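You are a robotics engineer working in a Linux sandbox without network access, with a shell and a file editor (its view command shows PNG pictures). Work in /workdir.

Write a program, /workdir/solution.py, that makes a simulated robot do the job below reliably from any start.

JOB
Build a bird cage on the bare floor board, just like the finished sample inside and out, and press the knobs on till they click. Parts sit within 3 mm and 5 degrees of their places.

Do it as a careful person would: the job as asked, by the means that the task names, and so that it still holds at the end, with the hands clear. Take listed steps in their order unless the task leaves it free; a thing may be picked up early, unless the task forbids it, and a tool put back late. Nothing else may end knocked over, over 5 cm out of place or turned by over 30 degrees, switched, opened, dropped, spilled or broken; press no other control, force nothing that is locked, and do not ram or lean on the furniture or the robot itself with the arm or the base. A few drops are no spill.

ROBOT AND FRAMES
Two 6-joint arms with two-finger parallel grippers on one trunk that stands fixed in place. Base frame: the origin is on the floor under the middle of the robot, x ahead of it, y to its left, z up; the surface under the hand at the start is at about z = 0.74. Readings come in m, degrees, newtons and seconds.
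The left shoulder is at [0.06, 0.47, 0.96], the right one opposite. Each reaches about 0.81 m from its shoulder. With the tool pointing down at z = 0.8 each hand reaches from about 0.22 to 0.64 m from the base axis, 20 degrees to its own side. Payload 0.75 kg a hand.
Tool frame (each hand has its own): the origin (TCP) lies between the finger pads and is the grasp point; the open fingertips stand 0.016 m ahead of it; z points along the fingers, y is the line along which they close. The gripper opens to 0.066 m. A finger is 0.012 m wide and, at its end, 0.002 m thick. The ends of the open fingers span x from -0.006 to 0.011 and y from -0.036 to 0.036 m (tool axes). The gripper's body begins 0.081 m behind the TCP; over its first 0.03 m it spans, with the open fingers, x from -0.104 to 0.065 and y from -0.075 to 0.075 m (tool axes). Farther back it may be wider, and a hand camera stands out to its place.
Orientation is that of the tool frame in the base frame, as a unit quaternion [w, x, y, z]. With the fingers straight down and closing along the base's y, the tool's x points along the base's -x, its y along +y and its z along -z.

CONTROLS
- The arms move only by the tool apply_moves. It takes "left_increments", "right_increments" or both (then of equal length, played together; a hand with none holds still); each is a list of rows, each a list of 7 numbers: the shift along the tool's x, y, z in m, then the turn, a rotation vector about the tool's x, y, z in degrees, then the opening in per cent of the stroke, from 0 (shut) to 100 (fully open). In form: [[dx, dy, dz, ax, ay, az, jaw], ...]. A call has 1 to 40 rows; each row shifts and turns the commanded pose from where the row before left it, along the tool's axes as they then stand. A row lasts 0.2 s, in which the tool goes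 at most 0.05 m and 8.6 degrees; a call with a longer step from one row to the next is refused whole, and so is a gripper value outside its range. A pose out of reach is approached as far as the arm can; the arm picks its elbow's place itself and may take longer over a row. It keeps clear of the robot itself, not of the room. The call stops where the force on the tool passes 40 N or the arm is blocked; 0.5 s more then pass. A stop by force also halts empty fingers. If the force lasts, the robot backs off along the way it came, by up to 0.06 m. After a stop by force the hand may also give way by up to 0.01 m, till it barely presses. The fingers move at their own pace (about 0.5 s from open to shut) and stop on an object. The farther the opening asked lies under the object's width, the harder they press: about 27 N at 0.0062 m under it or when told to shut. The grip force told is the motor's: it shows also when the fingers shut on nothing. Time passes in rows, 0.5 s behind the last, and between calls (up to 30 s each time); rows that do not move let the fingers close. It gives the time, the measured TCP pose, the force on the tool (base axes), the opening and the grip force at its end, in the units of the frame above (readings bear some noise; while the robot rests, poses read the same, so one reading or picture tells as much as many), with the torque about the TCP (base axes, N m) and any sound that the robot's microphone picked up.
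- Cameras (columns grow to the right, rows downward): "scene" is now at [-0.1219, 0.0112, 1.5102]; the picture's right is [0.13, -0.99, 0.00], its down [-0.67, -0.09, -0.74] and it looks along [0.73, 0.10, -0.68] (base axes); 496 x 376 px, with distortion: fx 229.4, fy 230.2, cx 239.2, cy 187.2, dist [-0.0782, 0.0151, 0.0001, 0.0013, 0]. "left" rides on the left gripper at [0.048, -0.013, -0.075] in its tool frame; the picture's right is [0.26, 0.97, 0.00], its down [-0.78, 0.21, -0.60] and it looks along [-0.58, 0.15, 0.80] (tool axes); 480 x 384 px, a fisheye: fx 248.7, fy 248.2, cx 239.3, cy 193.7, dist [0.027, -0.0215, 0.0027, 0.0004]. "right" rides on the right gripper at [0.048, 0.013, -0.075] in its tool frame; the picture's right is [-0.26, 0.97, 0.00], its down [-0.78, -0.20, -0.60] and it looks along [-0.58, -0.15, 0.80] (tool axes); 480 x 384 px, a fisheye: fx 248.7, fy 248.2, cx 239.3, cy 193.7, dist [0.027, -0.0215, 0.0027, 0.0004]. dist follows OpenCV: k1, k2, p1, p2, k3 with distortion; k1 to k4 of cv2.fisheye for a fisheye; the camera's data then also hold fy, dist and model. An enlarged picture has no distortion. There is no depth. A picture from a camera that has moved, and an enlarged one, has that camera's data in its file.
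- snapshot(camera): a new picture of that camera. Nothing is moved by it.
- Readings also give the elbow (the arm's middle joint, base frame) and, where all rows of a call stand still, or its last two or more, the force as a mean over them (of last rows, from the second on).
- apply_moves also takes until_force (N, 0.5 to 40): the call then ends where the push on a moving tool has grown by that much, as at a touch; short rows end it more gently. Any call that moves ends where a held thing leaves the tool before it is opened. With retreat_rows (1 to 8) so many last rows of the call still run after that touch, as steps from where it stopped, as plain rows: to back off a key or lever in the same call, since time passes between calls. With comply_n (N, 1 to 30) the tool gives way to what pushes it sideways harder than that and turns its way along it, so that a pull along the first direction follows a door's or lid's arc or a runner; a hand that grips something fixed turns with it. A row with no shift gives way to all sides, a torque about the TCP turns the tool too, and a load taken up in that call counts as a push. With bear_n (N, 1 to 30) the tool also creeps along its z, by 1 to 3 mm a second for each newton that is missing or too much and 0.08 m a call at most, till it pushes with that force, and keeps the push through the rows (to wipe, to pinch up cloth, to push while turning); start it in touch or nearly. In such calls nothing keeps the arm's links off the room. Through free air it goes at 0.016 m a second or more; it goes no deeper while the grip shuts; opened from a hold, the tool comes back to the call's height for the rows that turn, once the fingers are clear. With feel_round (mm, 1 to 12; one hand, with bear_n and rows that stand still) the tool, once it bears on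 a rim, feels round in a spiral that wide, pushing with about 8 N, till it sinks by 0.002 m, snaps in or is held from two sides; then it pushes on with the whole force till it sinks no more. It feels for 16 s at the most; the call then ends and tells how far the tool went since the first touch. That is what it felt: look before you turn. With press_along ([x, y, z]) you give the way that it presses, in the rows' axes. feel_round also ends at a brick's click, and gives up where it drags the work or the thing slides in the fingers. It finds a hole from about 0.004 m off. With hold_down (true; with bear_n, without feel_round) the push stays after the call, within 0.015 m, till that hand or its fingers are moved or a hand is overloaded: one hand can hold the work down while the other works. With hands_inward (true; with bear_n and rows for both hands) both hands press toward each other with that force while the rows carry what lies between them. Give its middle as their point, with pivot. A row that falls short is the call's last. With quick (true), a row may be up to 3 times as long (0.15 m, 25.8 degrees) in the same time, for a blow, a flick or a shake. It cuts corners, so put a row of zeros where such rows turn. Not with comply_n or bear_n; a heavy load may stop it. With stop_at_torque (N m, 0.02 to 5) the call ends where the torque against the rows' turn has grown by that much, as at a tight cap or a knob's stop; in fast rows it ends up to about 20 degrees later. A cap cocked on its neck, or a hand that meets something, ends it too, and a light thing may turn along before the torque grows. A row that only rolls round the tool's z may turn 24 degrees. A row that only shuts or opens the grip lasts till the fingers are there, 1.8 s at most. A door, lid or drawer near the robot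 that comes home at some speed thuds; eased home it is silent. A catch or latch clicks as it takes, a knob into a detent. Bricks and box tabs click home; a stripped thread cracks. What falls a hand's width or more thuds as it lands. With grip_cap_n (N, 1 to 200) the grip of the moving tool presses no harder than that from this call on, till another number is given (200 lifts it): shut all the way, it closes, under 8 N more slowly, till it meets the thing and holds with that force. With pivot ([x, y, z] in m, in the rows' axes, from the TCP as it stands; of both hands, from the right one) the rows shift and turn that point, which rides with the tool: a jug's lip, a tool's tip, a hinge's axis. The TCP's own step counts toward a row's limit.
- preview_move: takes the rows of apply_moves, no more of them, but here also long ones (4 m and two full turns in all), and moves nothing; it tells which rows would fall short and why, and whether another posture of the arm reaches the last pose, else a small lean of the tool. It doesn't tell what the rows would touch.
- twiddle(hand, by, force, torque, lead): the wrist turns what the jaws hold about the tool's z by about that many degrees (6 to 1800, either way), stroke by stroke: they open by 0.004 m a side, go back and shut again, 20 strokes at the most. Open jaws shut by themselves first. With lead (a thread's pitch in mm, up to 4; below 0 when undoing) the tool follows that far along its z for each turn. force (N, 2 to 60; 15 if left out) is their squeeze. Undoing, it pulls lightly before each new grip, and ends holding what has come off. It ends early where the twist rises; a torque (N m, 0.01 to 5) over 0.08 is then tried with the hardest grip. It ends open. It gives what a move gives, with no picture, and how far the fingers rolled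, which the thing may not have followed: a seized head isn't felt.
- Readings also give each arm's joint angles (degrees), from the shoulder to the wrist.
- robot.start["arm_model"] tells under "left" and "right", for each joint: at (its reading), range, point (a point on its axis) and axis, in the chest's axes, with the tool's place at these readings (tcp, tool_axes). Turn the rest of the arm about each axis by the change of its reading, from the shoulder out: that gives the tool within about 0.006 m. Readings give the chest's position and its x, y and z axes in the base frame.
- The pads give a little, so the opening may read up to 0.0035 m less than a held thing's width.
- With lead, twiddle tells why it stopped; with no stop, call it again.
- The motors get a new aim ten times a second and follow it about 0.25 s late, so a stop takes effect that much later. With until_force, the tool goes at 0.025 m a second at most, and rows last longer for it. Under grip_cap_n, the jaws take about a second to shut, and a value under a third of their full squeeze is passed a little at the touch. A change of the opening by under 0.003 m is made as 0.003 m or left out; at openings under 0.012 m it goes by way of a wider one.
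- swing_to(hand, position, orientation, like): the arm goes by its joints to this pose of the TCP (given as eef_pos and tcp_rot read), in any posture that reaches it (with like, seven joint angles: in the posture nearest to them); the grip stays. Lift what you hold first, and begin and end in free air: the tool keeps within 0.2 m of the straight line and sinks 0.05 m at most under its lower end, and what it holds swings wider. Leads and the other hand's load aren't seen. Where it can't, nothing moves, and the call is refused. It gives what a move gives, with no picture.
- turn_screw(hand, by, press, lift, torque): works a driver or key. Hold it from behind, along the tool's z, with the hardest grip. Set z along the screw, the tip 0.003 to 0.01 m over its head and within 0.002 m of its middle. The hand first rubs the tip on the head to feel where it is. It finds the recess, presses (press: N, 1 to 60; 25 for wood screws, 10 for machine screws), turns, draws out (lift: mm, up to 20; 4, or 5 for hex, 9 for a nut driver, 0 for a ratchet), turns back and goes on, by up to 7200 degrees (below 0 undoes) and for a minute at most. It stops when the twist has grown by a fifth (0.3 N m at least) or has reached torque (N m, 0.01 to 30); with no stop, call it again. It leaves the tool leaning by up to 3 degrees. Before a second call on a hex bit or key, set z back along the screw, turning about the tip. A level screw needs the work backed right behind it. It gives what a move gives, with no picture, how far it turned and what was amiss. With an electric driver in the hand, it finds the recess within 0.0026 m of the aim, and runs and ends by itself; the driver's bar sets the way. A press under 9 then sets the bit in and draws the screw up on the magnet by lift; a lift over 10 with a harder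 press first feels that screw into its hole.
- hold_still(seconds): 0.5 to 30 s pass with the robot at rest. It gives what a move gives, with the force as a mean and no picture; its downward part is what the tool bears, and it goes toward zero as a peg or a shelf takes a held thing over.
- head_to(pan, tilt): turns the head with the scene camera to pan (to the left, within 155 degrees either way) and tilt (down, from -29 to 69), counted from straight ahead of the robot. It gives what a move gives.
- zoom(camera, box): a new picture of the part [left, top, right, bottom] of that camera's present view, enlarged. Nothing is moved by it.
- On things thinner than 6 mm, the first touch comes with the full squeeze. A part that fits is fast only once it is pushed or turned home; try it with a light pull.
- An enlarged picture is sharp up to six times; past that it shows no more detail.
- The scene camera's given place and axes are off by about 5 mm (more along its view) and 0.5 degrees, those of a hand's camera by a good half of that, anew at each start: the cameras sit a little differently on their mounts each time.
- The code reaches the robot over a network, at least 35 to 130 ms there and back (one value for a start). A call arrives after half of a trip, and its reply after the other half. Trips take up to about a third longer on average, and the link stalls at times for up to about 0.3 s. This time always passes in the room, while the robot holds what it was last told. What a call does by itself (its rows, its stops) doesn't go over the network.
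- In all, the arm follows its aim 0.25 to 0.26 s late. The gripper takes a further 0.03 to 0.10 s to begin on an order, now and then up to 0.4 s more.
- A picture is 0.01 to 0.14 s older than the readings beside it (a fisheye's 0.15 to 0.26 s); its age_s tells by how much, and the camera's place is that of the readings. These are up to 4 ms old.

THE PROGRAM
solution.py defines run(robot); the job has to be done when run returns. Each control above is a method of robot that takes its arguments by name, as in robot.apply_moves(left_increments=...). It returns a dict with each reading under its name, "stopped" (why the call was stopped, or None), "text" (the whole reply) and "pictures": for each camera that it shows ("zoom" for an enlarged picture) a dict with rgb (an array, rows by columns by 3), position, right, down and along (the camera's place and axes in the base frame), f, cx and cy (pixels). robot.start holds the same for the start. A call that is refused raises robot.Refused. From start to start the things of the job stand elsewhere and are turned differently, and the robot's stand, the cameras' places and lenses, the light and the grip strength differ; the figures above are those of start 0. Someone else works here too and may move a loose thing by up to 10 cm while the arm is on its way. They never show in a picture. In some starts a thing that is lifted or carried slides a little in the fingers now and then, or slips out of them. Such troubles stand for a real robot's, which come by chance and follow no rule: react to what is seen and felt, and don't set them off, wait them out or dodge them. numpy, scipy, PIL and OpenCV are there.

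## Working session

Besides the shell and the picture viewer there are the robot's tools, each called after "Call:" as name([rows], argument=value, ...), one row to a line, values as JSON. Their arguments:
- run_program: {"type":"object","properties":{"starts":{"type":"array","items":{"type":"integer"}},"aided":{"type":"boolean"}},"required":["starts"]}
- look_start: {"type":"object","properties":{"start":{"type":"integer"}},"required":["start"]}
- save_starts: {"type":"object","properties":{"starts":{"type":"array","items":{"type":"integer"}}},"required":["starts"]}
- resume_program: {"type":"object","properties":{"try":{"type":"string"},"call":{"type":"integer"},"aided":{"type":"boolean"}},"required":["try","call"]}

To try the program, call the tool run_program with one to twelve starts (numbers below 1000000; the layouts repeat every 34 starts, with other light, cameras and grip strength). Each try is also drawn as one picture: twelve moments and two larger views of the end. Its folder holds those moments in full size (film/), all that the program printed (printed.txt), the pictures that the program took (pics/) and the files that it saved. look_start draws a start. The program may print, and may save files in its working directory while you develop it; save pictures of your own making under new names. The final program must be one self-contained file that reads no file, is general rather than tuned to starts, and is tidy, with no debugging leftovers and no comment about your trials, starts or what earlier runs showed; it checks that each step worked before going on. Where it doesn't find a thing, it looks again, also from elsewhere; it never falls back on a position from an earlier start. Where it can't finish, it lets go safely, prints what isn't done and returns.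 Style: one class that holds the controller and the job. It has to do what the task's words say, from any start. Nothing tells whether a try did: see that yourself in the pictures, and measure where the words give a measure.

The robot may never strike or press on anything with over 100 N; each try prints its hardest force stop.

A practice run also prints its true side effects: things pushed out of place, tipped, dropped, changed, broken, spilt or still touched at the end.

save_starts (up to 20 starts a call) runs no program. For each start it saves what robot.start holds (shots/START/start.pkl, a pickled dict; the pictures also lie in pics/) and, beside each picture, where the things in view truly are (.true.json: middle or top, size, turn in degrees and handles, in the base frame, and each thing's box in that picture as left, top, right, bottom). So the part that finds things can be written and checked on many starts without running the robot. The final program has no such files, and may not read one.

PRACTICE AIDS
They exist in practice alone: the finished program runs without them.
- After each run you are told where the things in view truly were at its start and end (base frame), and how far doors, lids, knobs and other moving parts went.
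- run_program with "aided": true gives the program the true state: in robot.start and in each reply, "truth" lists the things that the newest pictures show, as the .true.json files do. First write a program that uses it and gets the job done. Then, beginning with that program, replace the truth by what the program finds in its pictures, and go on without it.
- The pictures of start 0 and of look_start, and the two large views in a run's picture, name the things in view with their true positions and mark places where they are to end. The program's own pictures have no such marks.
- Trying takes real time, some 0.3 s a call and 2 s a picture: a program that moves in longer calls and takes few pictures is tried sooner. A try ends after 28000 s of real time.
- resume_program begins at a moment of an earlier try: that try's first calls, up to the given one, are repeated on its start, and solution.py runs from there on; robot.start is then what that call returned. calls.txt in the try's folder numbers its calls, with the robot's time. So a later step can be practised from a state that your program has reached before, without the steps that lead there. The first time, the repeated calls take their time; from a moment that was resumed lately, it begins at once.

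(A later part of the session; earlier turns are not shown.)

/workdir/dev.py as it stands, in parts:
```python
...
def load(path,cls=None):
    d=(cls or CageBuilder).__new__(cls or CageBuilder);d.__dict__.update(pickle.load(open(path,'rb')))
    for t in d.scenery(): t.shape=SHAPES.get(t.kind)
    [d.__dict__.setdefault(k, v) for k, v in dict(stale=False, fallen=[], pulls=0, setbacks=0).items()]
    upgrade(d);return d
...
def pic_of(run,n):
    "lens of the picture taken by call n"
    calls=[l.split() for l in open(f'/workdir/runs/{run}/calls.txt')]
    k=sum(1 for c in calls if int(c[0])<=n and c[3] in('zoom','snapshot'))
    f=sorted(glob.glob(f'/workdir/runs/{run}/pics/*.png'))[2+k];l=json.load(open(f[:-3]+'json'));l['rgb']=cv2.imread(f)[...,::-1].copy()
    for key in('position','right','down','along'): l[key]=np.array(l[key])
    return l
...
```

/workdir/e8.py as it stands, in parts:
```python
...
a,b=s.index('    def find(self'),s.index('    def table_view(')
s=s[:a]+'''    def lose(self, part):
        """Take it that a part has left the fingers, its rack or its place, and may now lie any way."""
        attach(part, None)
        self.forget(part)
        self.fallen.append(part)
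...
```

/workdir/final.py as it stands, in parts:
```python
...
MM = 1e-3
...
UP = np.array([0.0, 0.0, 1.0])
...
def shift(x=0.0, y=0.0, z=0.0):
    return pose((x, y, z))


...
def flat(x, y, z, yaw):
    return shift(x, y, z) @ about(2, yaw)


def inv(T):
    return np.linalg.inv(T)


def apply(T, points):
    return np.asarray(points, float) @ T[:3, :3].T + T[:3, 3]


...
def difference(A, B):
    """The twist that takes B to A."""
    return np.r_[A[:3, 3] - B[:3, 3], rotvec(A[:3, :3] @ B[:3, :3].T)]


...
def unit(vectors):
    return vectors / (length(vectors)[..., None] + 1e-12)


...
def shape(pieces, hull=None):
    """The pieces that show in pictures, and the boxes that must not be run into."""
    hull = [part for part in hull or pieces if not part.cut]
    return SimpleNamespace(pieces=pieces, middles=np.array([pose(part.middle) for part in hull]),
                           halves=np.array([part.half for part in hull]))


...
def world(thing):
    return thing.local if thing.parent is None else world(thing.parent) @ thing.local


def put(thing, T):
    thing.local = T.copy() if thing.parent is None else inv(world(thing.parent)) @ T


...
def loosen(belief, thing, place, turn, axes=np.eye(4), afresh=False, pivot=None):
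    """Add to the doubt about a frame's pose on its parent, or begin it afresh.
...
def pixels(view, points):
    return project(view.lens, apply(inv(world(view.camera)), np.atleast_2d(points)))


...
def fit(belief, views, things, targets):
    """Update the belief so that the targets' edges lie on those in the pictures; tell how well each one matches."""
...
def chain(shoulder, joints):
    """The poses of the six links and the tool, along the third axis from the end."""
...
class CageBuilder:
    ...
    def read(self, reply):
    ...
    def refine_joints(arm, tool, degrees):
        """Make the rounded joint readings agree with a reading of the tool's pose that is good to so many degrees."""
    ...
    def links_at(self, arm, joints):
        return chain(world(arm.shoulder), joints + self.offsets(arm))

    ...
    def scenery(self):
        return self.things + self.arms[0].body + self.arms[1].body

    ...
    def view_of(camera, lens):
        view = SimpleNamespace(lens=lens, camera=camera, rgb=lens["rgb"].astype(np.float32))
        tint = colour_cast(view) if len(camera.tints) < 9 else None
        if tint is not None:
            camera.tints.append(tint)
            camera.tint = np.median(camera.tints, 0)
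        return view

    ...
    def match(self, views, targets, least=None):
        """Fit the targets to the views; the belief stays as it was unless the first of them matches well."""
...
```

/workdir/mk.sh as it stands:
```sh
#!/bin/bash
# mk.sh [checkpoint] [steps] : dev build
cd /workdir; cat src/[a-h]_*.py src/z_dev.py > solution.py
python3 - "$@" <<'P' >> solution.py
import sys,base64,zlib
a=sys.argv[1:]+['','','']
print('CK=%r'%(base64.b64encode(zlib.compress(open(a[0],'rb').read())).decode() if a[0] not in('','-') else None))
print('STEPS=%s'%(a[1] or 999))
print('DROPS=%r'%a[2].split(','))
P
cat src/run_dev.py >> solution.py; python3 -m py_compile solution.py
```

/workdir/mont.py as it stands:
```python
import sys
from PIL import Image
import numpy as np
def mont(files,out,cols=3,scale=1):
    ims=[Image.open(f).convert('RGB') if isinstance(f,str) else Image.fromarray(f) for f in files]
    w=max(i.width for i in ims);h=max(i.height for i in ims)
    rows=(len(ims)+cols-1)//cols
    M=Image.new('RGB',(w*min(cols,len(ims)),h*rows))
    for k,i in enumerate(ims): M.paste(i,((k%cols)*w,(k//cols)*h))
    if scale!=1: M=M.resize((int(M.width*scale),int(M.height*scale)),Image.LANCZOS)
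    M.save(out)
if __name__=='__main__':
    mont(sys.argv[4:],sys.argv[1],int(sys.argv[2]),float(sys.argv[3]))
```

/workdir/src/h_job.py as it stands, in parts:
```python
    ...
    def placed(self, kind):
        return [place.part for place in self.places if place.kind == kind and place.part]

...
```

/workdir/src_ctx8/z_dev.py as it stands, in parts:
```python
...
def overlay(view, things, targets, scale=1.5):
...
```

```bash
cd /workdir && cat > t_s.py <<'E'
import glob,re,sys,numpy as np
np.set_printoptions(precision=1,suppress=True,linewidth=160)
rows=[]
for run in sorted(sum([glob.glob(f'runs/{a}*') for a in (sys.argv[1:] or ['024','025','026','028'])],[])):
    lines=open(run+'/printed.txt').read().splitlines()
    for i,l in enumerate(lines):
        m=re.match(r'== @(\d+) t=\d+ fit (\w+( wall)?)',l)
        if not m: continue
        j=i+1
        while j<len(lines) and not lines[j].startswith('== ') and 'jaws' not in lines[j]: j+=1
        if j+1>=len(lines) or 'jaws' not in lines[j]: continue
        k=j+1;call=None;got=[]
        while k<len(lines):
            mm=re.match(r'  \[(\d+)@(\d+)\] match \S* (ok|BAD) [^:]*:([\d.]+)/(\d+).* moved \[(.*)\] \[(.*)\]',lines[k])
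            if not mm or (call and mm.group(2)!=call): break
            call=mm.group(2);got.append((mm.group(3),float(mm.group(4)),np.array(mm.group(6).split(),float),np.array(mm.group(7).split(),float),mm.group(1)));k+=1
        if got: rows.append((run[5:],m.group(1),m.group(2),got))
for kind in('post','perch','cup','short wall','door wall','long wall','roof','knob'):
    r=[x for x in rows if x[2]==kind];s=np.array([max(g[1] for g in x[3]) for x in r]);print(kind,len(r),'score pct',np.percentile(s,(1,5,25,50,75)).round(2).tolist())
for x in rows:
    g=max(x[3],key=lambda g:g[1])
    if np.linalg.norm(g[2])>3.5 or (g[1]<.62 and x[2]not in('knob','cup')): print(*x[:3],'v'+g[4],len(x[3]),g[1],g[2],g[3])
E
python3 t_s.py | head -70; grep -n "def fair_match" -A6 src/c_vision.py
```

```text
post 167 score pct [0.59, 0.61, 0.68, 0.76, 0.8]
perch 42 score pct [0.6, 0.61, 0.66, 0.7, 0.74]
cup 43 score pct [0.38, 0.42, 0.54, 0.59, 0.62]
short wall 65 score pct [0.7, 0.73, 0.79, 0.83, 0.86]
door wall 42 score pct [0.51, 0.66, 0.73, 0.76, 0.8]
long wall 33 score pct [0.66, 0.75, 0.77, 0.83, 0.86]
roof 33 score pct [0.74, 0.76, 0.8, 0.82, 0.85]
knob 125 score pct [0.43, 0.45, 0.62, 0.73, 0.77]
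024_start54 314 perch v84 7 0.6 [-0.6  1.5  1.3] [-0.   0.4 -0.1]
024_start58 639 knob v145 7 0.35 [ 0.1  2.  -5.2] [-3.8  1.2  0.3]
024_start58 701 knob v160 1 0.8 [ 0.2  3.1 -2.3] [ 1.9 -0.6  0. ]
024_start59 517 short wall v144 1 0.82 [9.9 3.1 0.4] [ 1.2 -4.   0.1]
024_start60 347 post v86 7 0.66 [ -5.9 -24.6 -13.7] [-10.9   2.7   0.1]
024_start62 215 post v62 2 0.61 [0.5 2.  0.6] [ 1.2 -0.3  0.8]
024_start70 213 post v58 7 0.56 [ 0.1  1.3 -0.2] [-0.1  0.2  0.2]
025_start45 200 post v58 1 0.81 [ 1.   5.5 -0.1] [ 2.1 -0.4  0.2]
025_start45 276 perch v80 1 0.6 [ 1.9 -0.5  0.6] [-0.2  0.1 -0.2]
025_start63 572 long wall v189 1 0.87 [-1.6  8.8 -3.9] [ 4.   0.7 -0.8]
025_start65 248 perch v77 1 0.61 [-1.7 -1.2 -1.6] [-0.9  1.1  0.8]
025_start67 243 post v61 1 0.61 [ 0.1  1.1 -0.1] [0.4 0.  0.6]
025_start68 197 post v71 1 0.83 [0.8 7.4 0.2] [ 2.7  0.  -0.1]
025_start68 257 perch v79 3 0.71 [ 4.4 -0.1 -0.7] [ 0.3 -1.7  0.1]
025_start71 517 door wall v169 13 0.42 [-0.6  5.  -0.1] [ 1.6 -0.3 -0.1]
026_start104 184 post v55 1 0.76 [ 1.6  2.9 -1.4] [ 1.4 -0.5 -0.1]
026_start104 538 short wall v148 1 0.83 [ 6.7 -4.2 -3.9] [-1.2 -2.4 -0.8]
026_start104 598 door wall v162 1 0.64 [ 0.2  3.8 -4.6] [ 2.  -0.8 -1. ]
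026_start105 317 perch v71 13 0.63 [ 0.3  0.4 -6.6] [ 0.  -0.7  0.3]
026_start108 239 post v62 13 0.59 [1.1 0.2 0.3] [ 0.5 -0.1  0. ]
026_start108 313 post v124 13 0.59 [ 0.2  0.1 -0.3] [ 0.  -0.  -0.1]
026_start108 396 short wall v171 1 0.83 [-1.1 -1.8 -5.6] [-0.4  0.5 -0.1]
026_start108 462 door wall v184 1 0.78 [ 3.  -4.  -1.6] [-1.1 -0.8 -0.6]
026_start109 532 short wall v129 1 0.85 [-0.4  3.  -3.3] [ 1.5  0.2 -0.8]
026_start111 227 post v88 13 0.59 [ 0.   0.  -0.5] [ 0.   0.  -0.1]
026_start122 221 post v63 13 0.61 [-0.1  0.1  0.1] [ 0.   0.  -0.1]
026_start122 331 perch v131 13 0.64 [-7.5 -2.1  0.1] [-6.2 19.4  0.3]
026_start122 432 short wall v183 1 0.86 [ 1.2 -4.9 -0.3] [-2.  -0.5 -0.7]
026_start122 494 door wall v196 1 0.8 [ 4.3 -0.3 -4.6] [-0.1 -1.7 -0.7]
028_start131 276 post v92 1 0.6 [-4.5 -6.1  0.2] [-2.7  2.2 -1. ]
028_start133 207 post v106 1 0.67 [ 1.1  4.  -0.9] [ 2.4 -1.1  0.4]
028_start133 411 door wall v195 1 0.77 [ 0.2 -1.5 -5.4] [-0.3  0.2 -0.7]
028_start133 466 short wall v211 1 0.8 [-1.2 -3.9 -1.1] [-1.4  0.4 -0.7]
028_start135 381 door wall v102 1 0.73 [-0.7  0.1 -3.9] [ 0.2  0.1 -0. ]
028_start138 300 perch v93 13 0.64 [-2.2 -7.2 -0.8] [-19.    5.9  -0.4]
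028_start138 653 short wall v183 1 0.69 [ 6.2 -0.5 -0.8] [-0.2 -2.3  0.3]
028_start145 214 post v59 1 0.6 [1.  1.6 0.3] [ 0.5 -0.3  0.6]
028_start146 586 short wall v202 1 0.8 [  1.5 -12.5  -1.4] [-6.2 -0.6  0.1]
028_start146 1839 knob v851 1 0.63 [-0.3 -2.7 -2.5] [ 2.   1.3 -0. ]
028_start148 349 short wall v79 3 0.86 [ -0.8   0.1 -13.4] [-0.   0.3 -0.1]
299:def fair_match(thing):
300-    """The share of a thing's edges that has to be found; the glossy cup and a knob in the fingers show few."""
301-    return {"cup": 0.24, "knob": 0.28}.get(thing.kind, 0.4)
302-
303-
304-def unexplained(view, things):
305-    """The picture's likeness to each stuff, but for what the known things and the robot cover."""
```

```bash
cd /workdir && grep -v '^  \[' runs/028_start146/printed.txt | sed -n '/^== @475/,/^== @1100/p' | cut -c1-150 | head -90
```

```text
== @475 straighten post 3/postR left 0.8
   jaws @481 0 -> 6.7
   leans [ -0.07   0.02  18.96   0.6    0.51 -19.1   -0.13  -0.23]
== @493 straighten post 3/postR left 0.8
   jaws @499 0 -> 6.7
   leans [ -0.1    0.03  17.79   3.12   1.65 -22.2   -0.09  -0.24]
== @511 straighten post 3/postR left 0.9
   jaws @517 0 -> 6.7
   leans [ -0.04   0.06  17.6   -2.07   4.08 -25.63  -0.12  -0.2 ]
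== @529 straighten post 4/postR right 3.6
   jaws @535 0 -> 6.7
   leans [ -0.08   0.05  19.2    0.28   1.3  -23.63  -0.31  -0.27]
== @547 straighten post 3/postR left 0.8
   jaws @554 0 -> 6.7
   leans [ -0.1   -0.04  17.46   3.73   2.84 -25.2   -0.08  -0.23]
== @566 straighten post 4/postR right 4.0
   jaws @573 0 -> 6.7
   leans [ -0.12  -0.08  21.59   1.48   1.36 -25.33  -0.13  -0.24]
== @586 t=841 fit short wall 2/wallR left cost 0.4 tilt 6 to [350.22  54.98 760.  ]
   jaws @592 0 -> 4.8
   corners [20.61  0.93  4.18 20.62 -0.68  9.74] posts [ 0.14  0.06 -0.29  0.98]
   corners [21.92 -0.24 -3.22 19.12 -0.15  2.29] posts [-0.27  0.88 -0.47 -0.07]
   corners [18.78 -0.39 -4.2  21.95 -0.35  1.8 ] posts [ 0.15  0.83 -0.38 -0.07]
   corners [ 19.54   1.43 -12.17  20.73   1.2   -6.25] posts [ 0.15  0.47 -0.46 -0.06]
   corners [ 20.49   0.15 -17.68  19.42  -0.03 -17.33] posts [-0.22  0.47 -1.06 -0.22]
   corners [21.14  0.42  5.04 18.42 -1.33 10.95] posts [ 0.18  0.35 -1.13  0.62]
   corners [21.13  1.61 -3.2  18.33 -0.13  2.91] posts [ 0.43 -0.45  0.3   0.33]
   corners [18.01  1.08 -2.37 21.23  0.69  3.54] posts [ 0.78 -0.2   0.44 -0.59]
   corners [ 17.6    1.66 -11.81  20.55   1.36  -5.5 ] posts [ 1.99 -0.31  0.13 -1.23]
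   corners [ 17.99   1.52 -19.96  18.31   0.28 -18.67] posts [ 3.53 -0.22 -0.03  0.05]
   corners [17.96  1.81  2.71 18.32  1.07  9.09] posts [ 3.82 -0.29  0.07 -0.21]
   corners [20.36  2.47 -4.27 15.61  0.91  2.85] posts [ 0.24  0.02 -0.1   0.05]
   corners [16.89  0.32 -5.37 18.94 -1.22  0.75] posts [ 0.33 -0.01 -0.1   0.04]
   corners [ 17.2    0.54 -13.63  18.62  -0.52  -7.09] posts [ 0.19  0.02 -0.18  0.16]
   corners [ 17.34  -0.11 -19.05  17.71  -0.78 -19.07] posts [ 0.4   0.29 -0.57 -0.09]
   corners [18.06  0.74  4.27 17.16 -0.25  9.96] posts [ 0.43  0.2  -0.5  -0.07]
   corners [19.48  1.24 -3.96 15.84  0.75  2.2 ] posts [-0.03 -0.07  0.04  0.02]
   corners [16.46  0.18 -3.93 18.73 -0.25  2.09] posts [ 0.06 -0.17  0.    0.02]
   corners [ 16.78   1.17 -13.01  18.2    0.93  -6.49] posts [ 0.03 -0.05 -0.28  0.55]
   corners [ 18.5    0.   -19.64  15.94  -1.78 -18.53] posts [ 0.24 -0.1  -0.43  1.01]
   corners [19.1  -1.1   3.85 15.69 -1.99  9.69] posts [ 0.17 -0.1  -0.29  1.01]
   corners [18.39 -1.24 -4.86 16.4  -1.96  1.06] posts [0.08 0.14 0.07 0.03]
   corners [16.03 -1.36 -4.85 19.02 -1.78  1.07] posts [ 0.02 -0.04  0.25  0.14]
   corners [ 16.82   0.79 -12.7   17.98  -0.23  -6.45] posts [ 0.13  0.03 -0.15  0.63]
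   corners [ 18.12   0.01 -18.92  16.15  -1.9  -18.48] posts [ 0.15 -0.14 -0.48  0.29]
   corners [18.96 -0.57  4.01 15.8  -0.89  9.77] posts [ 0.01 -0.13 -0.29 -0.18]
   corners [19.27 -0.75 -3.4  15.8  -1.33  3.  ] posts [ 0.   -0.04  0.29  0.03]
   corners [16.42 -0.41 -3.44 18.99 -1.52  2.97] posts [-0.02 -0.03  0.62  0.12]
   corners [ 16.26  -0.44 -12.07  18.76  -1.18  -5.92] posts [ 0.11  0.13 -0.25 -0.36]
   corners [ 18.51   1.19 -18.16  15.66   0.13 -17.58] posts [ 0.13  0.02 -0.93 -0.14]
   corners [18.29  0.61  3.95 15.95 -1.69  9.4 ] posts [-0.01  0.05 -1.11  0.88]
   corners [17.97  0.7  -4.32 15.88 -1.09  1.88] posts [ 0.07  0.03 -0.38  0.38]
the short wall 2 of the wall rack doesn't go into its grooves
   leans [-0.01 -0.    0.68  0.32  0.   -0.    0.33 -0.29]
== @838 t=1066 fit short wall 2/wallR left cost 0.6 tilt 9 to [350.19  54.58 760.  ]
   corners [ 1.52  0.86  3.59  0.76  0.04 10.5 ] posts [-0.61 -0.54  0.1  -0.26]
   corners [ 3.75  0.37 -5.49 -1.58  0.21  2.66] posts [ 0.2  -0.46  0.02 -0.08]
   corners [ 1.04 -0.48 -4.68  0.95 -0.41  3.42] posts [ 0.33 -0.35 -0.02 -0.  ]
   corners [ -1.15  -0.67 -11.99   3.46  -1.    -4.41] posts [ 0.    0.13  0.01 -0.03]
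   corners [  0.38  -1.46 -17.7    0.73  -0.06 -17.18] posts [ 0.92 -0.07 -0.05 -1.3 ]
   leans [-0.03  0.14  0.36 -0.44 -0.   -0.    0.13 -0.3 ]
== @894 t=1131 fit door wall 3/wallR left cost 1.4 tilt 50 to [456.96 -15.19 760.  ]
   jaws @900 0 -> 5.0
   corners [ 0.26 -2.79  1.48  0.16 -2.39  8.69] posts [ 0.4  -0.02  0.16 -0.45]
   corners [ 1.39  0.4  -7.94 -0.87 -0.3   0.66] posts [-0.19 -0.53 -0.14 -0.43]
   corners [-0.49 -1.11 -5.64  1.11 -1.48  3.34] posts [-0.33 -0.78 -0.2  -0.41]
   corners [ -1.37   0.23 -13.87   2.26  -1.74  -5.54] posts [-0.33 -1.11  0.31  0.27]
   corners [  1.34   0.47 -18.93  -0.63  -0.45 -18.19] posts [-0.38 -0.9   0.23  0.26]
the door wall 3 of the wall rack isn't where it was
== @948 [275] fallen door wall 3/wallR [456.7   -5.79 854.45] up [ 0.   -0.01  1.  ]
   leans [ 0.09  0.09  0.29 -0.32  0.    0.    0.32  0.25]
== @954 t=1240 fit door wall 3/wallR right cost 1.5 tilt 40 to [457.05 -15.7  760.  ]
   jaws @959 0 -> 5.0
   corners [ 1.75  0.31  0.78 -0.94  0.84  9.1 ] posts [-0.21 -0.35  0.15  0.05]
   corners [ 0.29  1.3  -4.82  1.09  1.28  2.2 ] posts [-0.16 -0.11  0.45  0.09]
   corners [-1.55 -0.63 -5.62  2.66 -1.99  1.7 ] posts [-0.2  -0.16  0.14 -0.12]
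   corners [ -1.18   1.18 -11.8    2.24   1.29  -5.02] posts [-0.28  0.03 -0.12  0.57]
   corners [  0.83  -0.49 -19.65   0.72  -0.28 -19.34] posts [-0.16  0.32  0.61 -0.26]
the door wall 3 of the wall rack isn't where it was
== @1006 [291] fallen door wall 3/wallR [457.22 -16.49 854.02] up [-0.01 -0.01  1.  ]
   leans [-0.1   0.02  0.28 -0.27 -0.    0.   -0.12  0.16]
== @1012 t=1322 fit door wall 3/wallR right cost 1.4 tilt 40 to [457.02 -15.69 760.  ]
   jaws @1018 0 -> 5.0
   corners [ 3.69  0.27  2.58 -2.25 -0.26 10.73] posts [-0.67  0.06  0.13  0.13]
   corners [ 2.72 -1.45 -6.44 -1.56 -0.99  2.28] posts [-0.22  0.13 -0.52 -0.02]
   corners [-0.13 -1.4  -5.85  0.79 -1.58  1.94] posts [ 0.29  0.8  -0.48  0.06]
   corners [ -1.     0.04 -13.76   1.92   1.17  -6.29] posts [0.26 1.   0.25 0.02]
   corners [  1.07  -1.85 -19.51   0.2   -0.32 -18.96] posts [-0.09  0.44  0.37 -1.47]
the door wall 3 of the wall rack isn't where it was
== @1068 [343] fallen door wall 3/wallR [458.09 -22.84 854.  ] up [0. 0. 1.]
```

```bash
cd /workdir && grep -n '@88[0-9]\]\|@89[0-4]\]\|@93[0-9]\]\|@94[0-9]\]' runs/028_start146/printed.txt | cut -c1-190; python3 -c "
import cv2,numpy as np,re
t=open('runs/028_start146/printed.txt').read()
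ims=[cv2.imread('runs/028_start146/v%03d.jpg'%k) for k in (261,273,275)]
ims=[cv2.resize(a,None,fx=1400/a.shape[1],fy=1400/a.shape[1],interpolation=cv2.INTER_AREA) for a in ims]
cv2.imwrite('m.png',np.vstack(ims))"
```

```text
357:  [247@884] match scene+left+right ok short wall 2/wallR:0.93/622 board:0.90/288 perch 1/postR:0.60/258 all 0.62 strain 3.1 moved [ 0.73 -1.26 -0.04] [0.03 0.05 0.09] 0.4s
358:  [248@890] match scene ok board:0.94/180 perch 1/postR:0.84/65 post 2/postR:0.88/126 all 0.78 strain 0.8 moved [ 0.09 -0.04  0.  ] [-0.   -0.   -0.06] 0.2s
359:  [249@891] best_of scene post 2/postR n=1 worth 21.73 at [567.19 119.11 840.5 ] -90 0.1s
360:  [250@892] best_of scene post 3/postR n=1 worth 16.76 at [351.37 122.73 840.51] 88 0.0s
361:  [251@893] best_of scene post 4/postR n=1 worth 0.00 at [349.07 -13.36 840.52] -1 0.0s
362:  [252@893] best_of scene post 4/postR n=67 worth 0.00 at [349.07 -13.36 840.52] -1 3.2s
363:  [253@894] best_of scene post 5/postR n=1 worth 25.18 at [564.9  -16.76 840.51] 179 0.0s
387:  [271@930] match scene+right+left ok door wall 3/wallR:0.66/724 board:0.82/195 perch 1/postR:0.73/78 all 0.61 strain 2.2 moved [ 0.26 -0.13  0.47] [-0.03 -0.17 -0.02] 0.4s
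389:  [272@934] match scene+right+left ok door wall 3/wallR:0.63/709 board:0.83/247 perch 1/postR:0.79/73 all 0.60 strain 2.6 moved [-0.27  0.03 -0.19] [ 0.02  0.11 -0.01] 0.4s
391:  [273@939] match left+right BAD door wall 3/wallR:0.07/447 board:0.59/276 perch 1/postR:0.48/72 all 0.40 strain 2.6 moved [0. 0. 0.] [0. 0. 0.] 0.4s
392:  [274@939] match left+right ok board:0.65/248 perch 1/postR:0.49/74 post 2/postR:0.67/344 all 0.50 strain 2.5 moved [0.24 0.9  0.  ] [-0.    0.    0.56] 0.3s
394:  [g@945] door wall 3/wallR scene 0.50@[459  -6 878] 0.49@[492  -8 815] 0.49@[451  -2 862] 0.3s
395:  [g@945] door wall 3/wallR scene 0.48@[ 234 -240  829] 0.45@[ 223 -226  849] 0.44@[ 236 -232  823] 0.3s
396:  [g@945] door wall 3/wallR scene 0.45@[645 674 856] 0.43@[233 433 851] 0.43@[610 644 860] 0.3s
397:  [g@948] door wall 3/wallR left+scene 0.47@[454 -12 847] 0.39@[ 309 -198  788] 0.34@[430 -18 822] 0.6s
398:  [g@948] door wall 3/wallR scene+left 0.46@[458 -16 851] 0.39@[485  -6 792] 0.32@[410 -14 849] 0.5s
399:  [275@948] best_of left+scene door wall 3/wallR n=50 worth 134.69 at [456.7   -5.79 854.45] -7 5.3s
```

View /workdir/m.png

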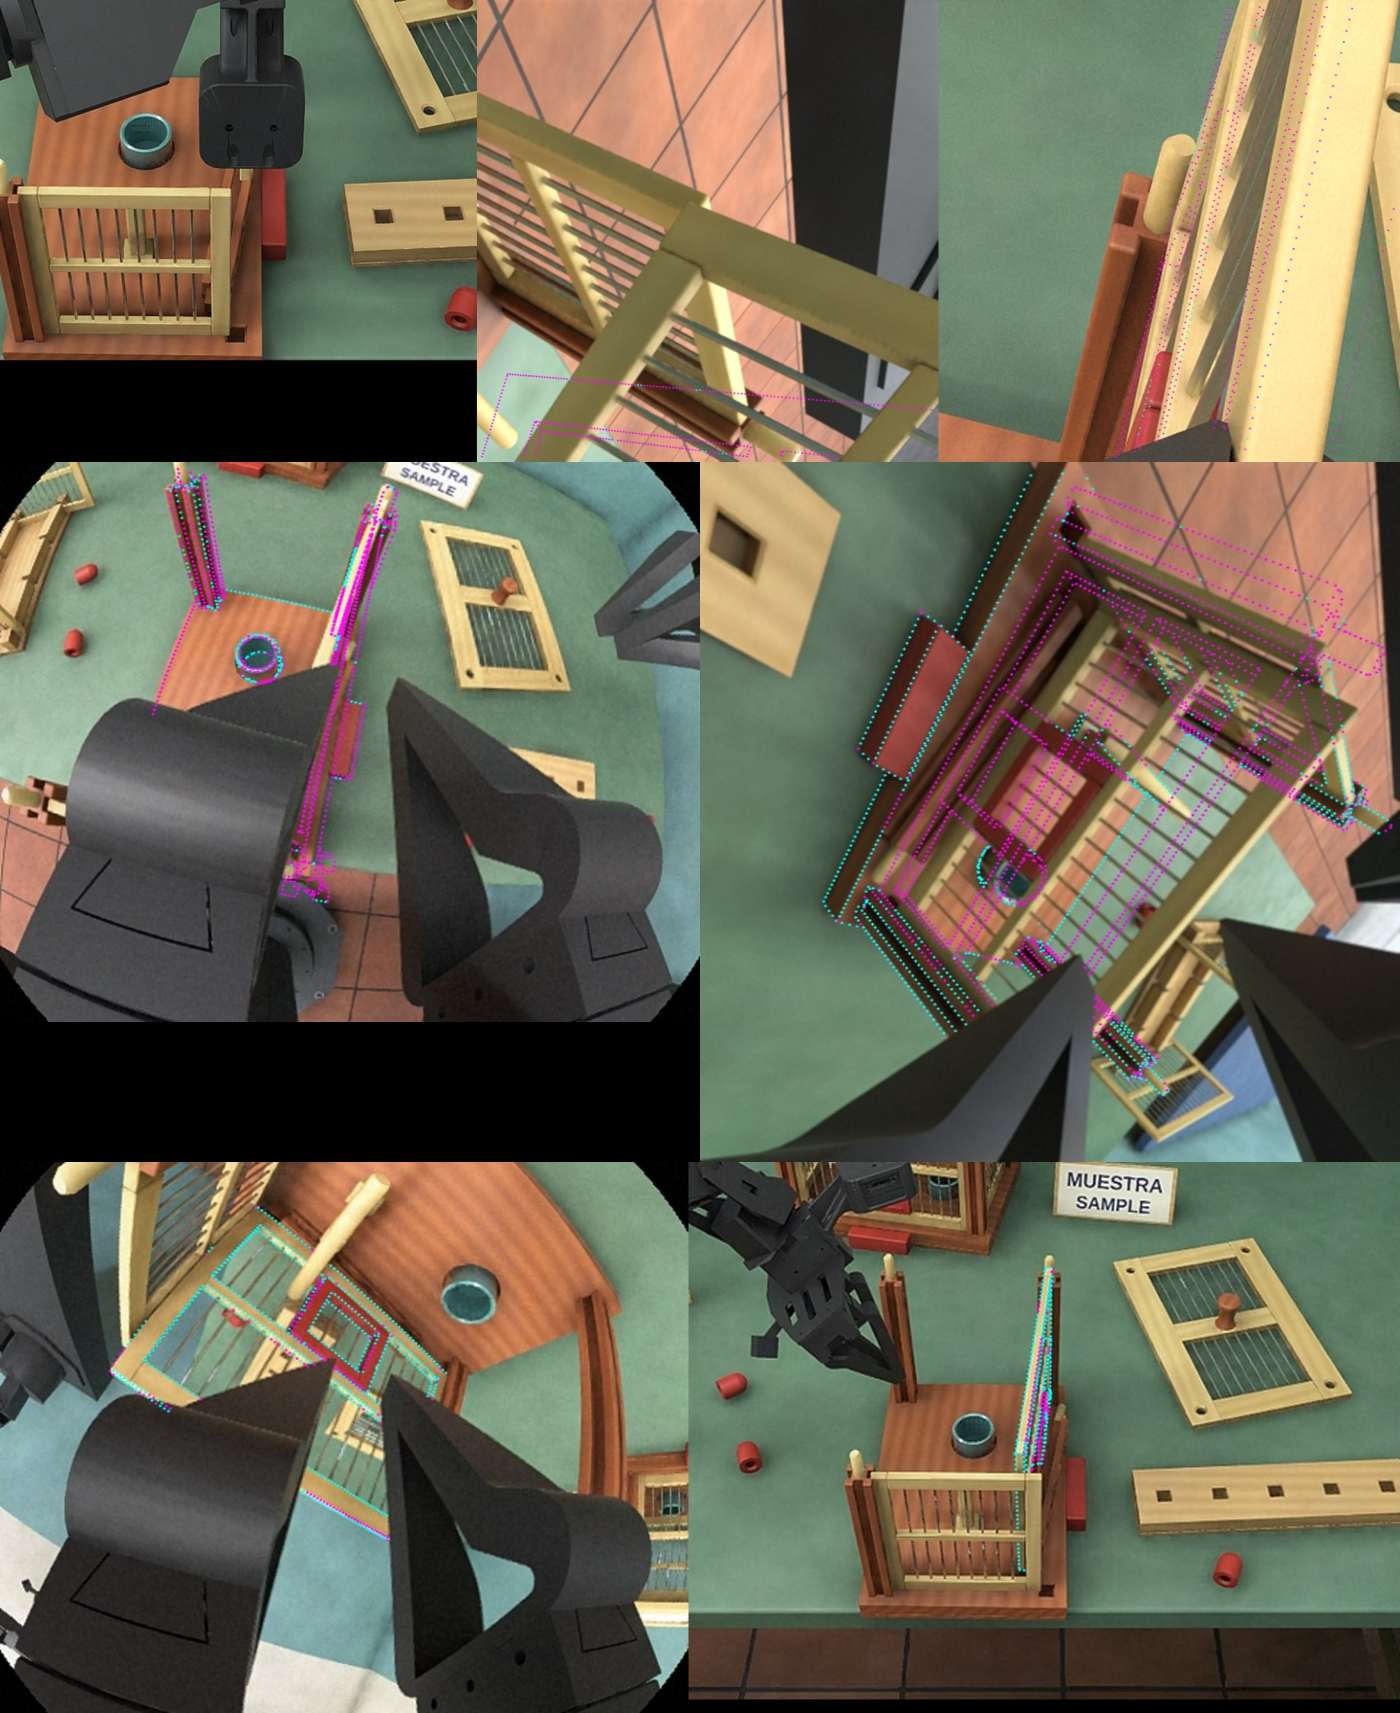

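```bash
cd /workdir && cat t_when.py; python3 t_when.py 028_start146 0.35,0.03,0.84 0.15 470 640 14 | tail -2
```

```text
import sys
from dev import *
run=sys.argv[1];P=np.array([[float(x) for x in sys.argv[2].split(',')]]);R=float(sys.argv[3]);lo,hi,step=map(int,sys.argv[4:7])
out=[];last=-99
for f in sorted(glob.glob(f'runs/{run}/pics/*.json')):
    n=int(f.split('/')[-1].split('_')[0]);l=json.load(open(f))
    if not lo<=n<=hi or n<last+step or abs(l['position'][2]-1.5)>.1 or l.get('dist'): continue
    v=(P[0]-l['position']);z=v@l['along'];u=np.array([l['cx']+l['f']*(v@l['right'])/z,l['cy']+l['f']*(v@l['down'])/z]);r=l['f']*R/z
    im=cv2.imread(f[:-4]+'png')
    if u.min()<10 or u[0]>im.shape[1]-10 or u[1]>im.shape[0]-10: continue
    M=np.array([[100/r,0,100-u[0]*100/r],[0,100/r,100-u[1]*100/r]]);c=cv2.warpAffine(im,M,(200,200),flags=cv2.INTER_CUBIC);cv2.putText(c,str(n),(3,14),0,.5,(0,255,255));out.append(c);last=n
while len(out)%7: out.append(np.zeros((200,200,3),np.uint8))
cv2.imwrite('m.png',np.vstack([np.hstack(out[i:i+7]) for i in range(0,len(out),7)]))
```

View /workdir/m.png

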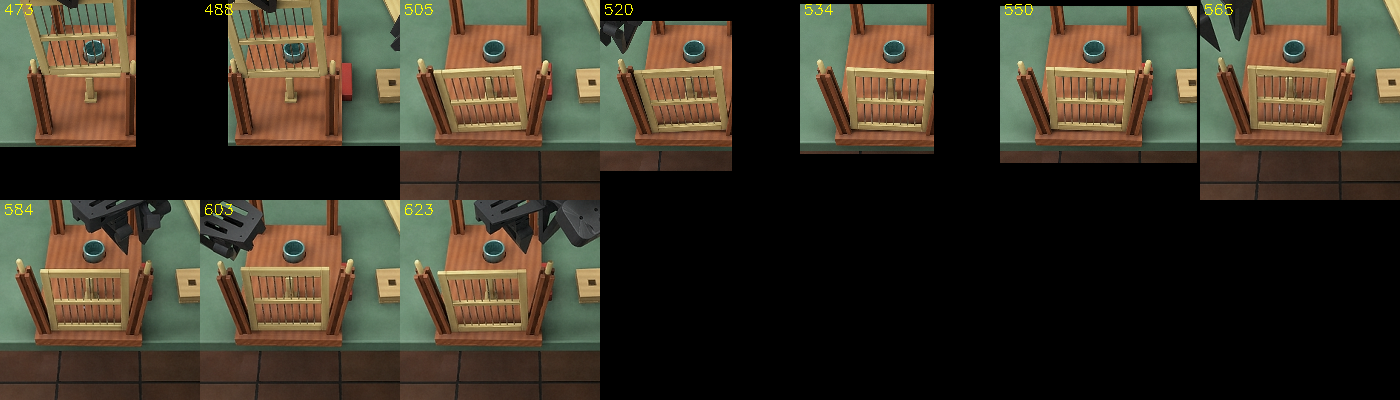

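```bash
cd /workdir && python3 t_when.py 028_start146 0.35,0.03,0.84 0.15 625 960 22 | tail -2; python3 - <<'E'
import cv2,glob,json
import numpy as np
f=[f for f in sorted(glob.glob('/workdir/runs/028_start146/pics/*.png')) if 500<=int(f.split('/')[-1].split('_')[0])<=630]
from dev import pic_of
ims=[pic_of('028_start146',n)['rgb'][...,::-1] for n in (468,589,590)]
H=max(i.shape[0] for i in ims)
row=np.hstack([np.pad(i,((0,H-i.shape[0]),(0,0),(0,0))) for i in ims])
m=cv2.imread('/workdir/m.png');W=max(m.shape[1],row.shape[1])
cv2.imwrite('/workdir/m.png',np.vstack([np.pad(i,((0,0),(0,W-i.shape[1]),(0,0))) for i in (m,row)]))
E
```

```text
(no output)
```

View /workdir/m.png

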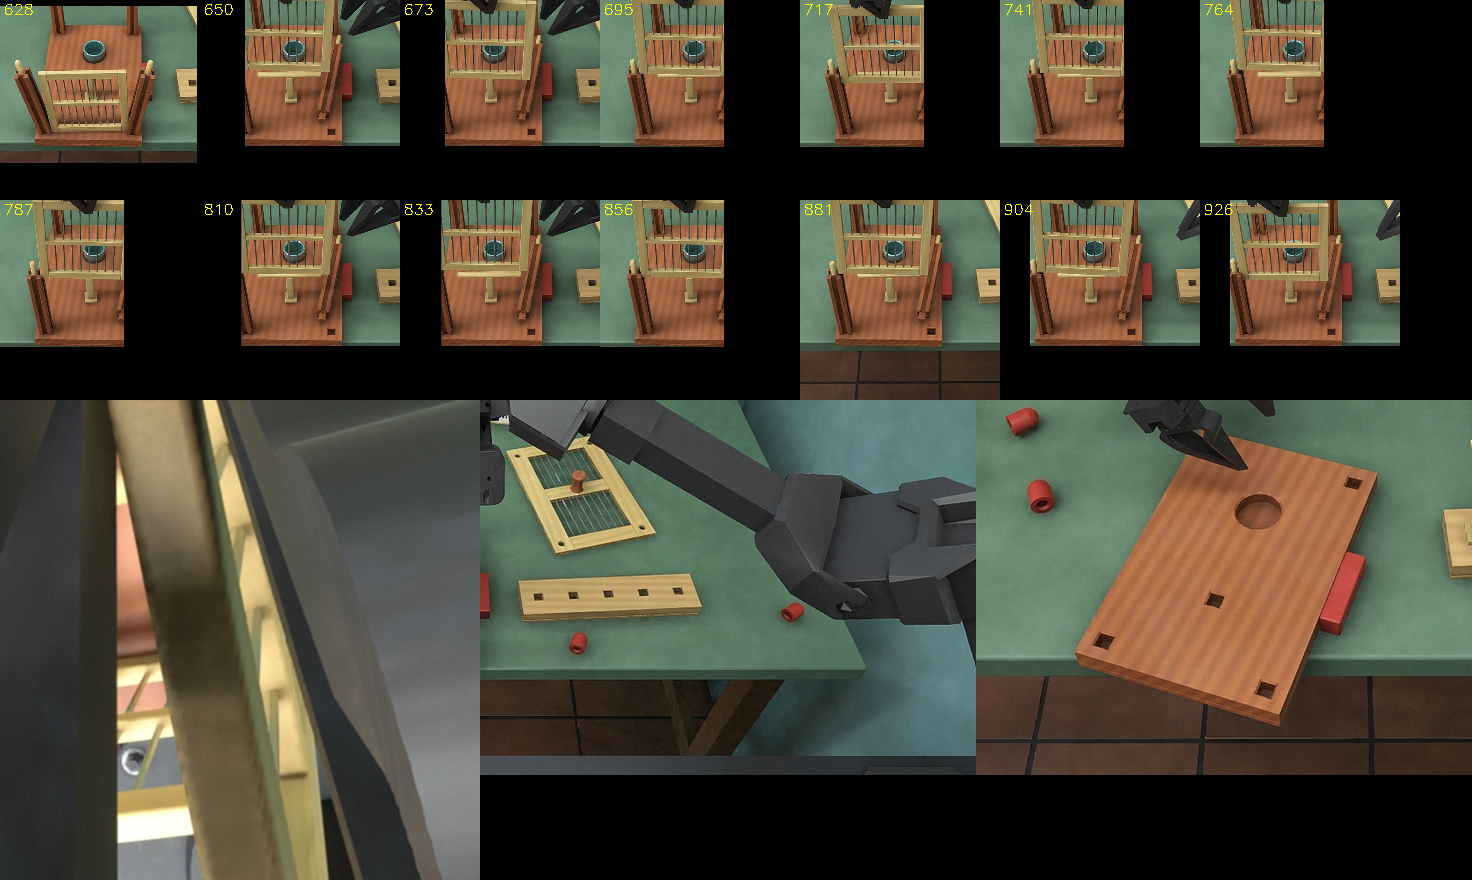

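```bash
cd /workdir && sed -i "s/sorted(glob.glob(f'\/workdir\/runs\/{run}\/pics\/\*.png'))\[2+k\]/sorted(glob.glob(f'\/workdir\/runs\/{run}\/pics\/*.png'),key=lambda f:int(f.split('\/')[-1].split('_')[0]))[2+k]/" dev.py && grep -c "key=lambda f" dev.py; python3 - <<'E'
from dev import *
d=load('runs/028_start146/fail460.pkl')
print(pixels(SimpleNamespace(lens=d.head.lens,camera=d.head),np.array([[.35,.055,.85]])))
E
cat > solution.py <<'E'
import cv2,numpy as np
def run(robot):
    def shot(n):
        a=robot.zoom(camera='scene',box=[180,175,275,270])['pictures']['zoom']['rgb']
        b=robot.snapshot(camera='right')['pictures']['right']['rgb']
        cv2.imwrite(f'x{n}a.png',a[...,::-1]);cv2.imwrite(f'x{n}b.png',b[...,::-1])
    shot(0)
    robot.apply_moves(left_increments=[[0,0,0,0,0,0,24.]]*3)
    shot(1)
E
```

```text
1
[[220.89 217.99]]
```

Call:
resume_program(try="028_start146", call=455)

```text
start 146: the program ran to its end; ended at 638 s after 5 calls; force stops 0; side effects: none; picture: runs/029_start146/film.png
truly, at the start (base frame, m): cage floor board middle [0.551, 0.069, 0.75], turned -89.0 degrees; cage post middle [0.45, -0.169, 0.84], turned -87.0 degrees; cage post middle [0.452, -0.219, 0.84], turned -87.0 degrees; cage post middle [0.455, -0.269, 0.84], turned -87.0 degrees; cage post middle [0.458, -0.319, 0.84], turned -87.0 degrees; short cage wall middle [0.489, 0.406, 0.822], turned -75.0 degrees; short cage wall middle [0.557, 0.424, 0.822], turned -75.0 degrees; cage door wall middle [0.625, 0.442, 0.822], turned -75.0 degrees; long cage wall middle [0.692, 0.461, 0.822], turned -75.0 degrees; bird perch middle [0.447, -0.12, 0.788], turned -87.0 degrees; seed cup middle [0.371, -0.249, 0.756], turned 102.0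 degrees; cage roof middle [0.681, -0.204, 0.76], turned 15.0 degrees; corner knob middle [0.592, 0.294, 0.75], turned -61.0 degrees; corner knob middle [0.376, -0.169, 0.75], turned -22.0 degrees; corner knob middle [0.384, -0.068, 0.75], turned -72.0 degrees; corner knob middle [0.501, 0.262, 0.75], turned 20.0 degrees
truly, at the end (base frame, m): cage floor board middle [0.457, 0.044, 0.75], turned -1.0 degrees; cage post middle [0.567, 0.118, 0.84], turned -92.0 degrees; cage post middle [0.351, 0.131, 0.841], turned 89.0 degrees; cage post middle [0.348, -0.022, 0.841], turned -1.0 degrees; cage post middle [0.565, -0.017, 0.84], turned -180.0 degrees; short cage wall middle [0.489, 0.406, 0.822], turned -75.0 degrees; short cage wall middle [0.35, 0.056, 0.841], turned -90.0 degrees; cage door wall middle [0.625, 0.442, 0.822], turned -75.0 degrees; long cage wall middle [0.692, 0.461, 0.822], turned -75.0 degrees; bird perch middle [0.413, 0.054, 0.788], turned -1.0 degrees; seed cup middle [0.509, 0.051, 0.762], turned 176.0 degrees; cage roof middle [0.681, -0.204, 0.76], turned 15.0 degrees; corner knob middle [0.592, 0.294, 0.75], turned -61.0 degrees; corner knob middle [0.376, -0.169, 0.75], turned -22.0 degrees; corner knob middle [0.427, -0.478, 0.75], turned -153.0 degrees; corner knob middle [0.501, 0.262, 0.75], turned 20.0 degrees
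```

```bash
cd /workdir && ./mk.sh - 999; cd runs/029_start146; python3 ../../mont.py ../../m.png 2 1.5 x0a.png x0b.png x1a.png x1b.png
```

```text
(no output)
```

View /workdir/m.png

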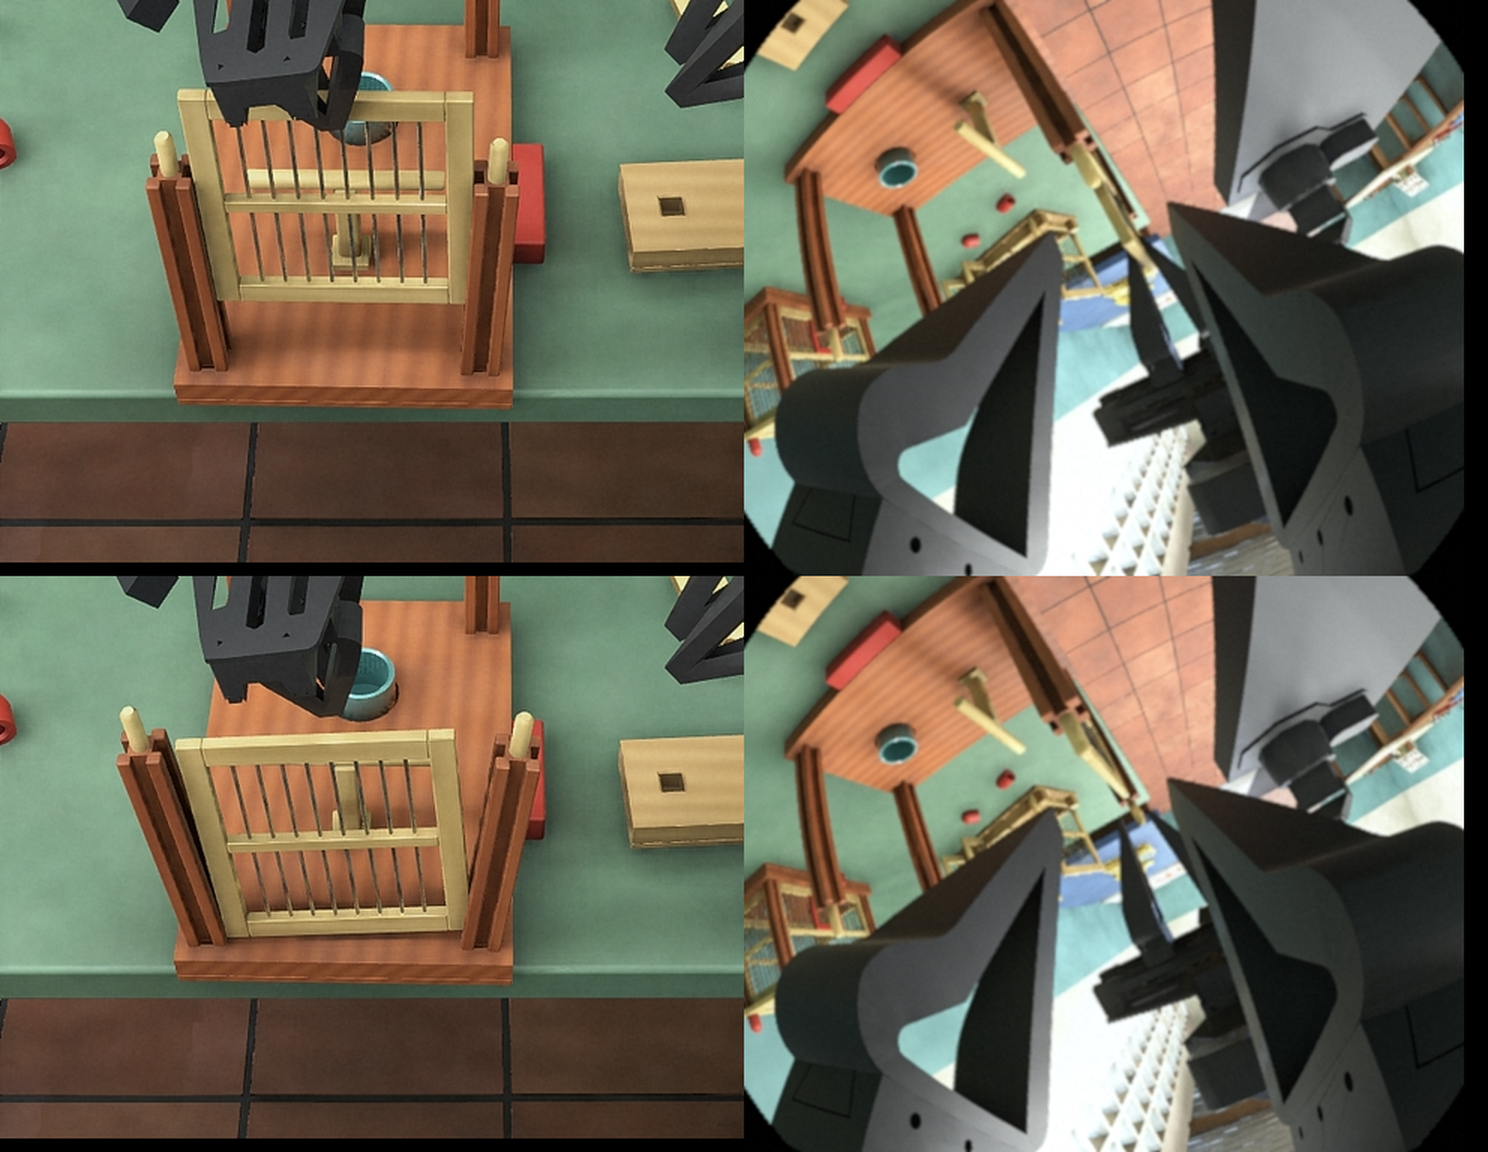

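```bash
cd /workdir && ls runs/029_start146/pics | tail -8 | tr '\n' ' '; cat > t_a.py <<'E'
from dev import *
d=load('runs/028_start146/fail460.pkl')
L=pickle.load(open('runs/028_start146/drives.pkl','rb'))
x=[l for l in L if l['call']==455][0]
fs=sorted(glob.glob('runs/029_start146/pics/*.json'))[-4:-2]
def lens(f):
    l=json.load(open(f));l['rgb']=cv2.imread(f[:-4]+'png')[...,::-1].copy()
    for key in('position','right','down','along'): l[key]=np.array(l[key])
    return l
views=[d.view_of(d.head,lens(fs[0])),d.view_of(d.arms[1].camera,lens(fs[1]))]
a=d.arms[0];a.joints=x['j1'];d.refine_joints(a,chain(a.mount,a.joints)[6],.05)
wall=[p for p in d.parts if p.name.startswith('short wall 2')][0];d.things.append(wall)
seated=flat(-.108,0,0,90)
put(wall,world(d.board)@shift(z=.055)@seated);loosen(d.belief,wall,2,1,afresh=True)
posts=[p for p in d.placed('post') if p.local[0,3]<0]
up=[p.local.copy() for p in posts]
for p in posts: loosen(d.belief,p,(.2,.2,0),(1.5,1.5,1),world(p))
r=fit(d.belief,views,d.scenery(),[wall,*posts,d.board]);print(r.match,r.count)
S=inv(world(d.board)@seated)
print('wall feet',apply(S@world(wall),[(-.062,0,0),(.062,0,0)]).ravel()/MM,'top',apply(S@world(wall),[(0,0,.149)])/MM)
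for p in posts: print(p.name,apply(S@world(p),[(0,0,0),(0,0,.055),(0,0,.15)]).ravel()/MM)
cv2.imwrite('m.png',np.hstack([overlay(v,d.scenery(),[wall,*posts],2)[:740,:,::-1] for v in views]))
E
python3 t_a.py
```

```text
500_zoom.json 500_zoom.png 501_right.json 501_right.png 503_zoom.json 503_zoom.png 504_right.json 504_right.png {'short wall 2 of the wall rack': np.float64(0.8086560364464692), 'post 3 of the post rack': np.float64(0.8744939271255061), 'post 4 of the post rack': np.float64(0.8756345177664975), 'board': np.float64(0.8984547461368654)} {'short wall 2 of the wall rack': np.int64(436), 'post 3 of the post rack': np.int64(244), 'post 4 of the post rack': np.int64(391), 'board': np.int64(450)}
wall feet [-64.92   0.9   55.59  59.08   0.82  55.14] top [[ -2.38   1.72 204.36]]
post 3 of the post rack [ 68.46  -0.65  -0.32  69.02  -1.02  54.68  70.    -1.65 149.67]
post 4 of the post rack [-68.32  -0.19   0.16 -70.62   0.33  55.11 -74.58   1.22 150.02]
```

```bash
cd /workdir && cat > t_w2.py <<'E'
from dev import *
import os
rows=[]
for run in sorted(sum([glob.glob(f'runs/{a}*') for a in (sys.argv[1:] or ['024','025','026','028'])],[])):
    if not os.path.exists(run+'/drives.pkl') or not os.path.exists(run+'/end.pkl'): continue
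    L=pickle.load(open(run+'/drives.pkl','rb'));d=load(run+'/end.pkl')
    def err(x):
        a=[y for y in d.arms if y.name==x['arm']][0]
        T0,T1,Tg=[d.links_at(a,q)[6] for q in (x['j0'],x['j1'],x['path'][-1])]
        along=unit(np.cross(T1[:3,1],UP));e=difference(T1,Tg)
        foot=e[:3]+np.cross(e[3:],(0,0,-.141))
        return T0[2,3]-T1[2,3],foot@along/MM,foot@T1[:3,1]/MM
    for i,x in enumerate(L):
        if x['held'] and 'wall' in x['held'] and x['touching'] and err(x)[0]>.06 and all(y['held']==x['held'] for y in L[i-3:i]):
            rows.append([err(y)[1:] for y in L[i-3:i+1]])
A=np.array(rows);print(A.shape,A.std(0))
for k in (0,1):
    print(np.corrcoef(A[:,:,k].T)[-1], np.linalg.lstsq(A[:,:3,k],A[:,3,k],rcond=None)[0], (A[:,3,k]-A[:,:3,k]@np.linalg.lstsq(A[:,:3,k],A[:,3,k],rcond=None)[0]).std())
print(np.sort(abs(A[:,3,0]))[-12:])
E
python3 t_w2.py
```

```text
(150, 4, 2) [[0.48 0.56]
 [0.68 0.67]
 [0.72 0.74]
 [1.01 0.87]]
[0.06 0.3  0.36 1.  ] [0.08 0.3  0.43] 0.9185410128836593
[-0.01  0.14  0.21  1.  ] [-0.02  0.09  0.22] 0.8506248300898112
[1.87 1.88 2.07 2.13 2.13 2.16 2.18 2.32 2.33 3.   3.05 3.4 ]
```

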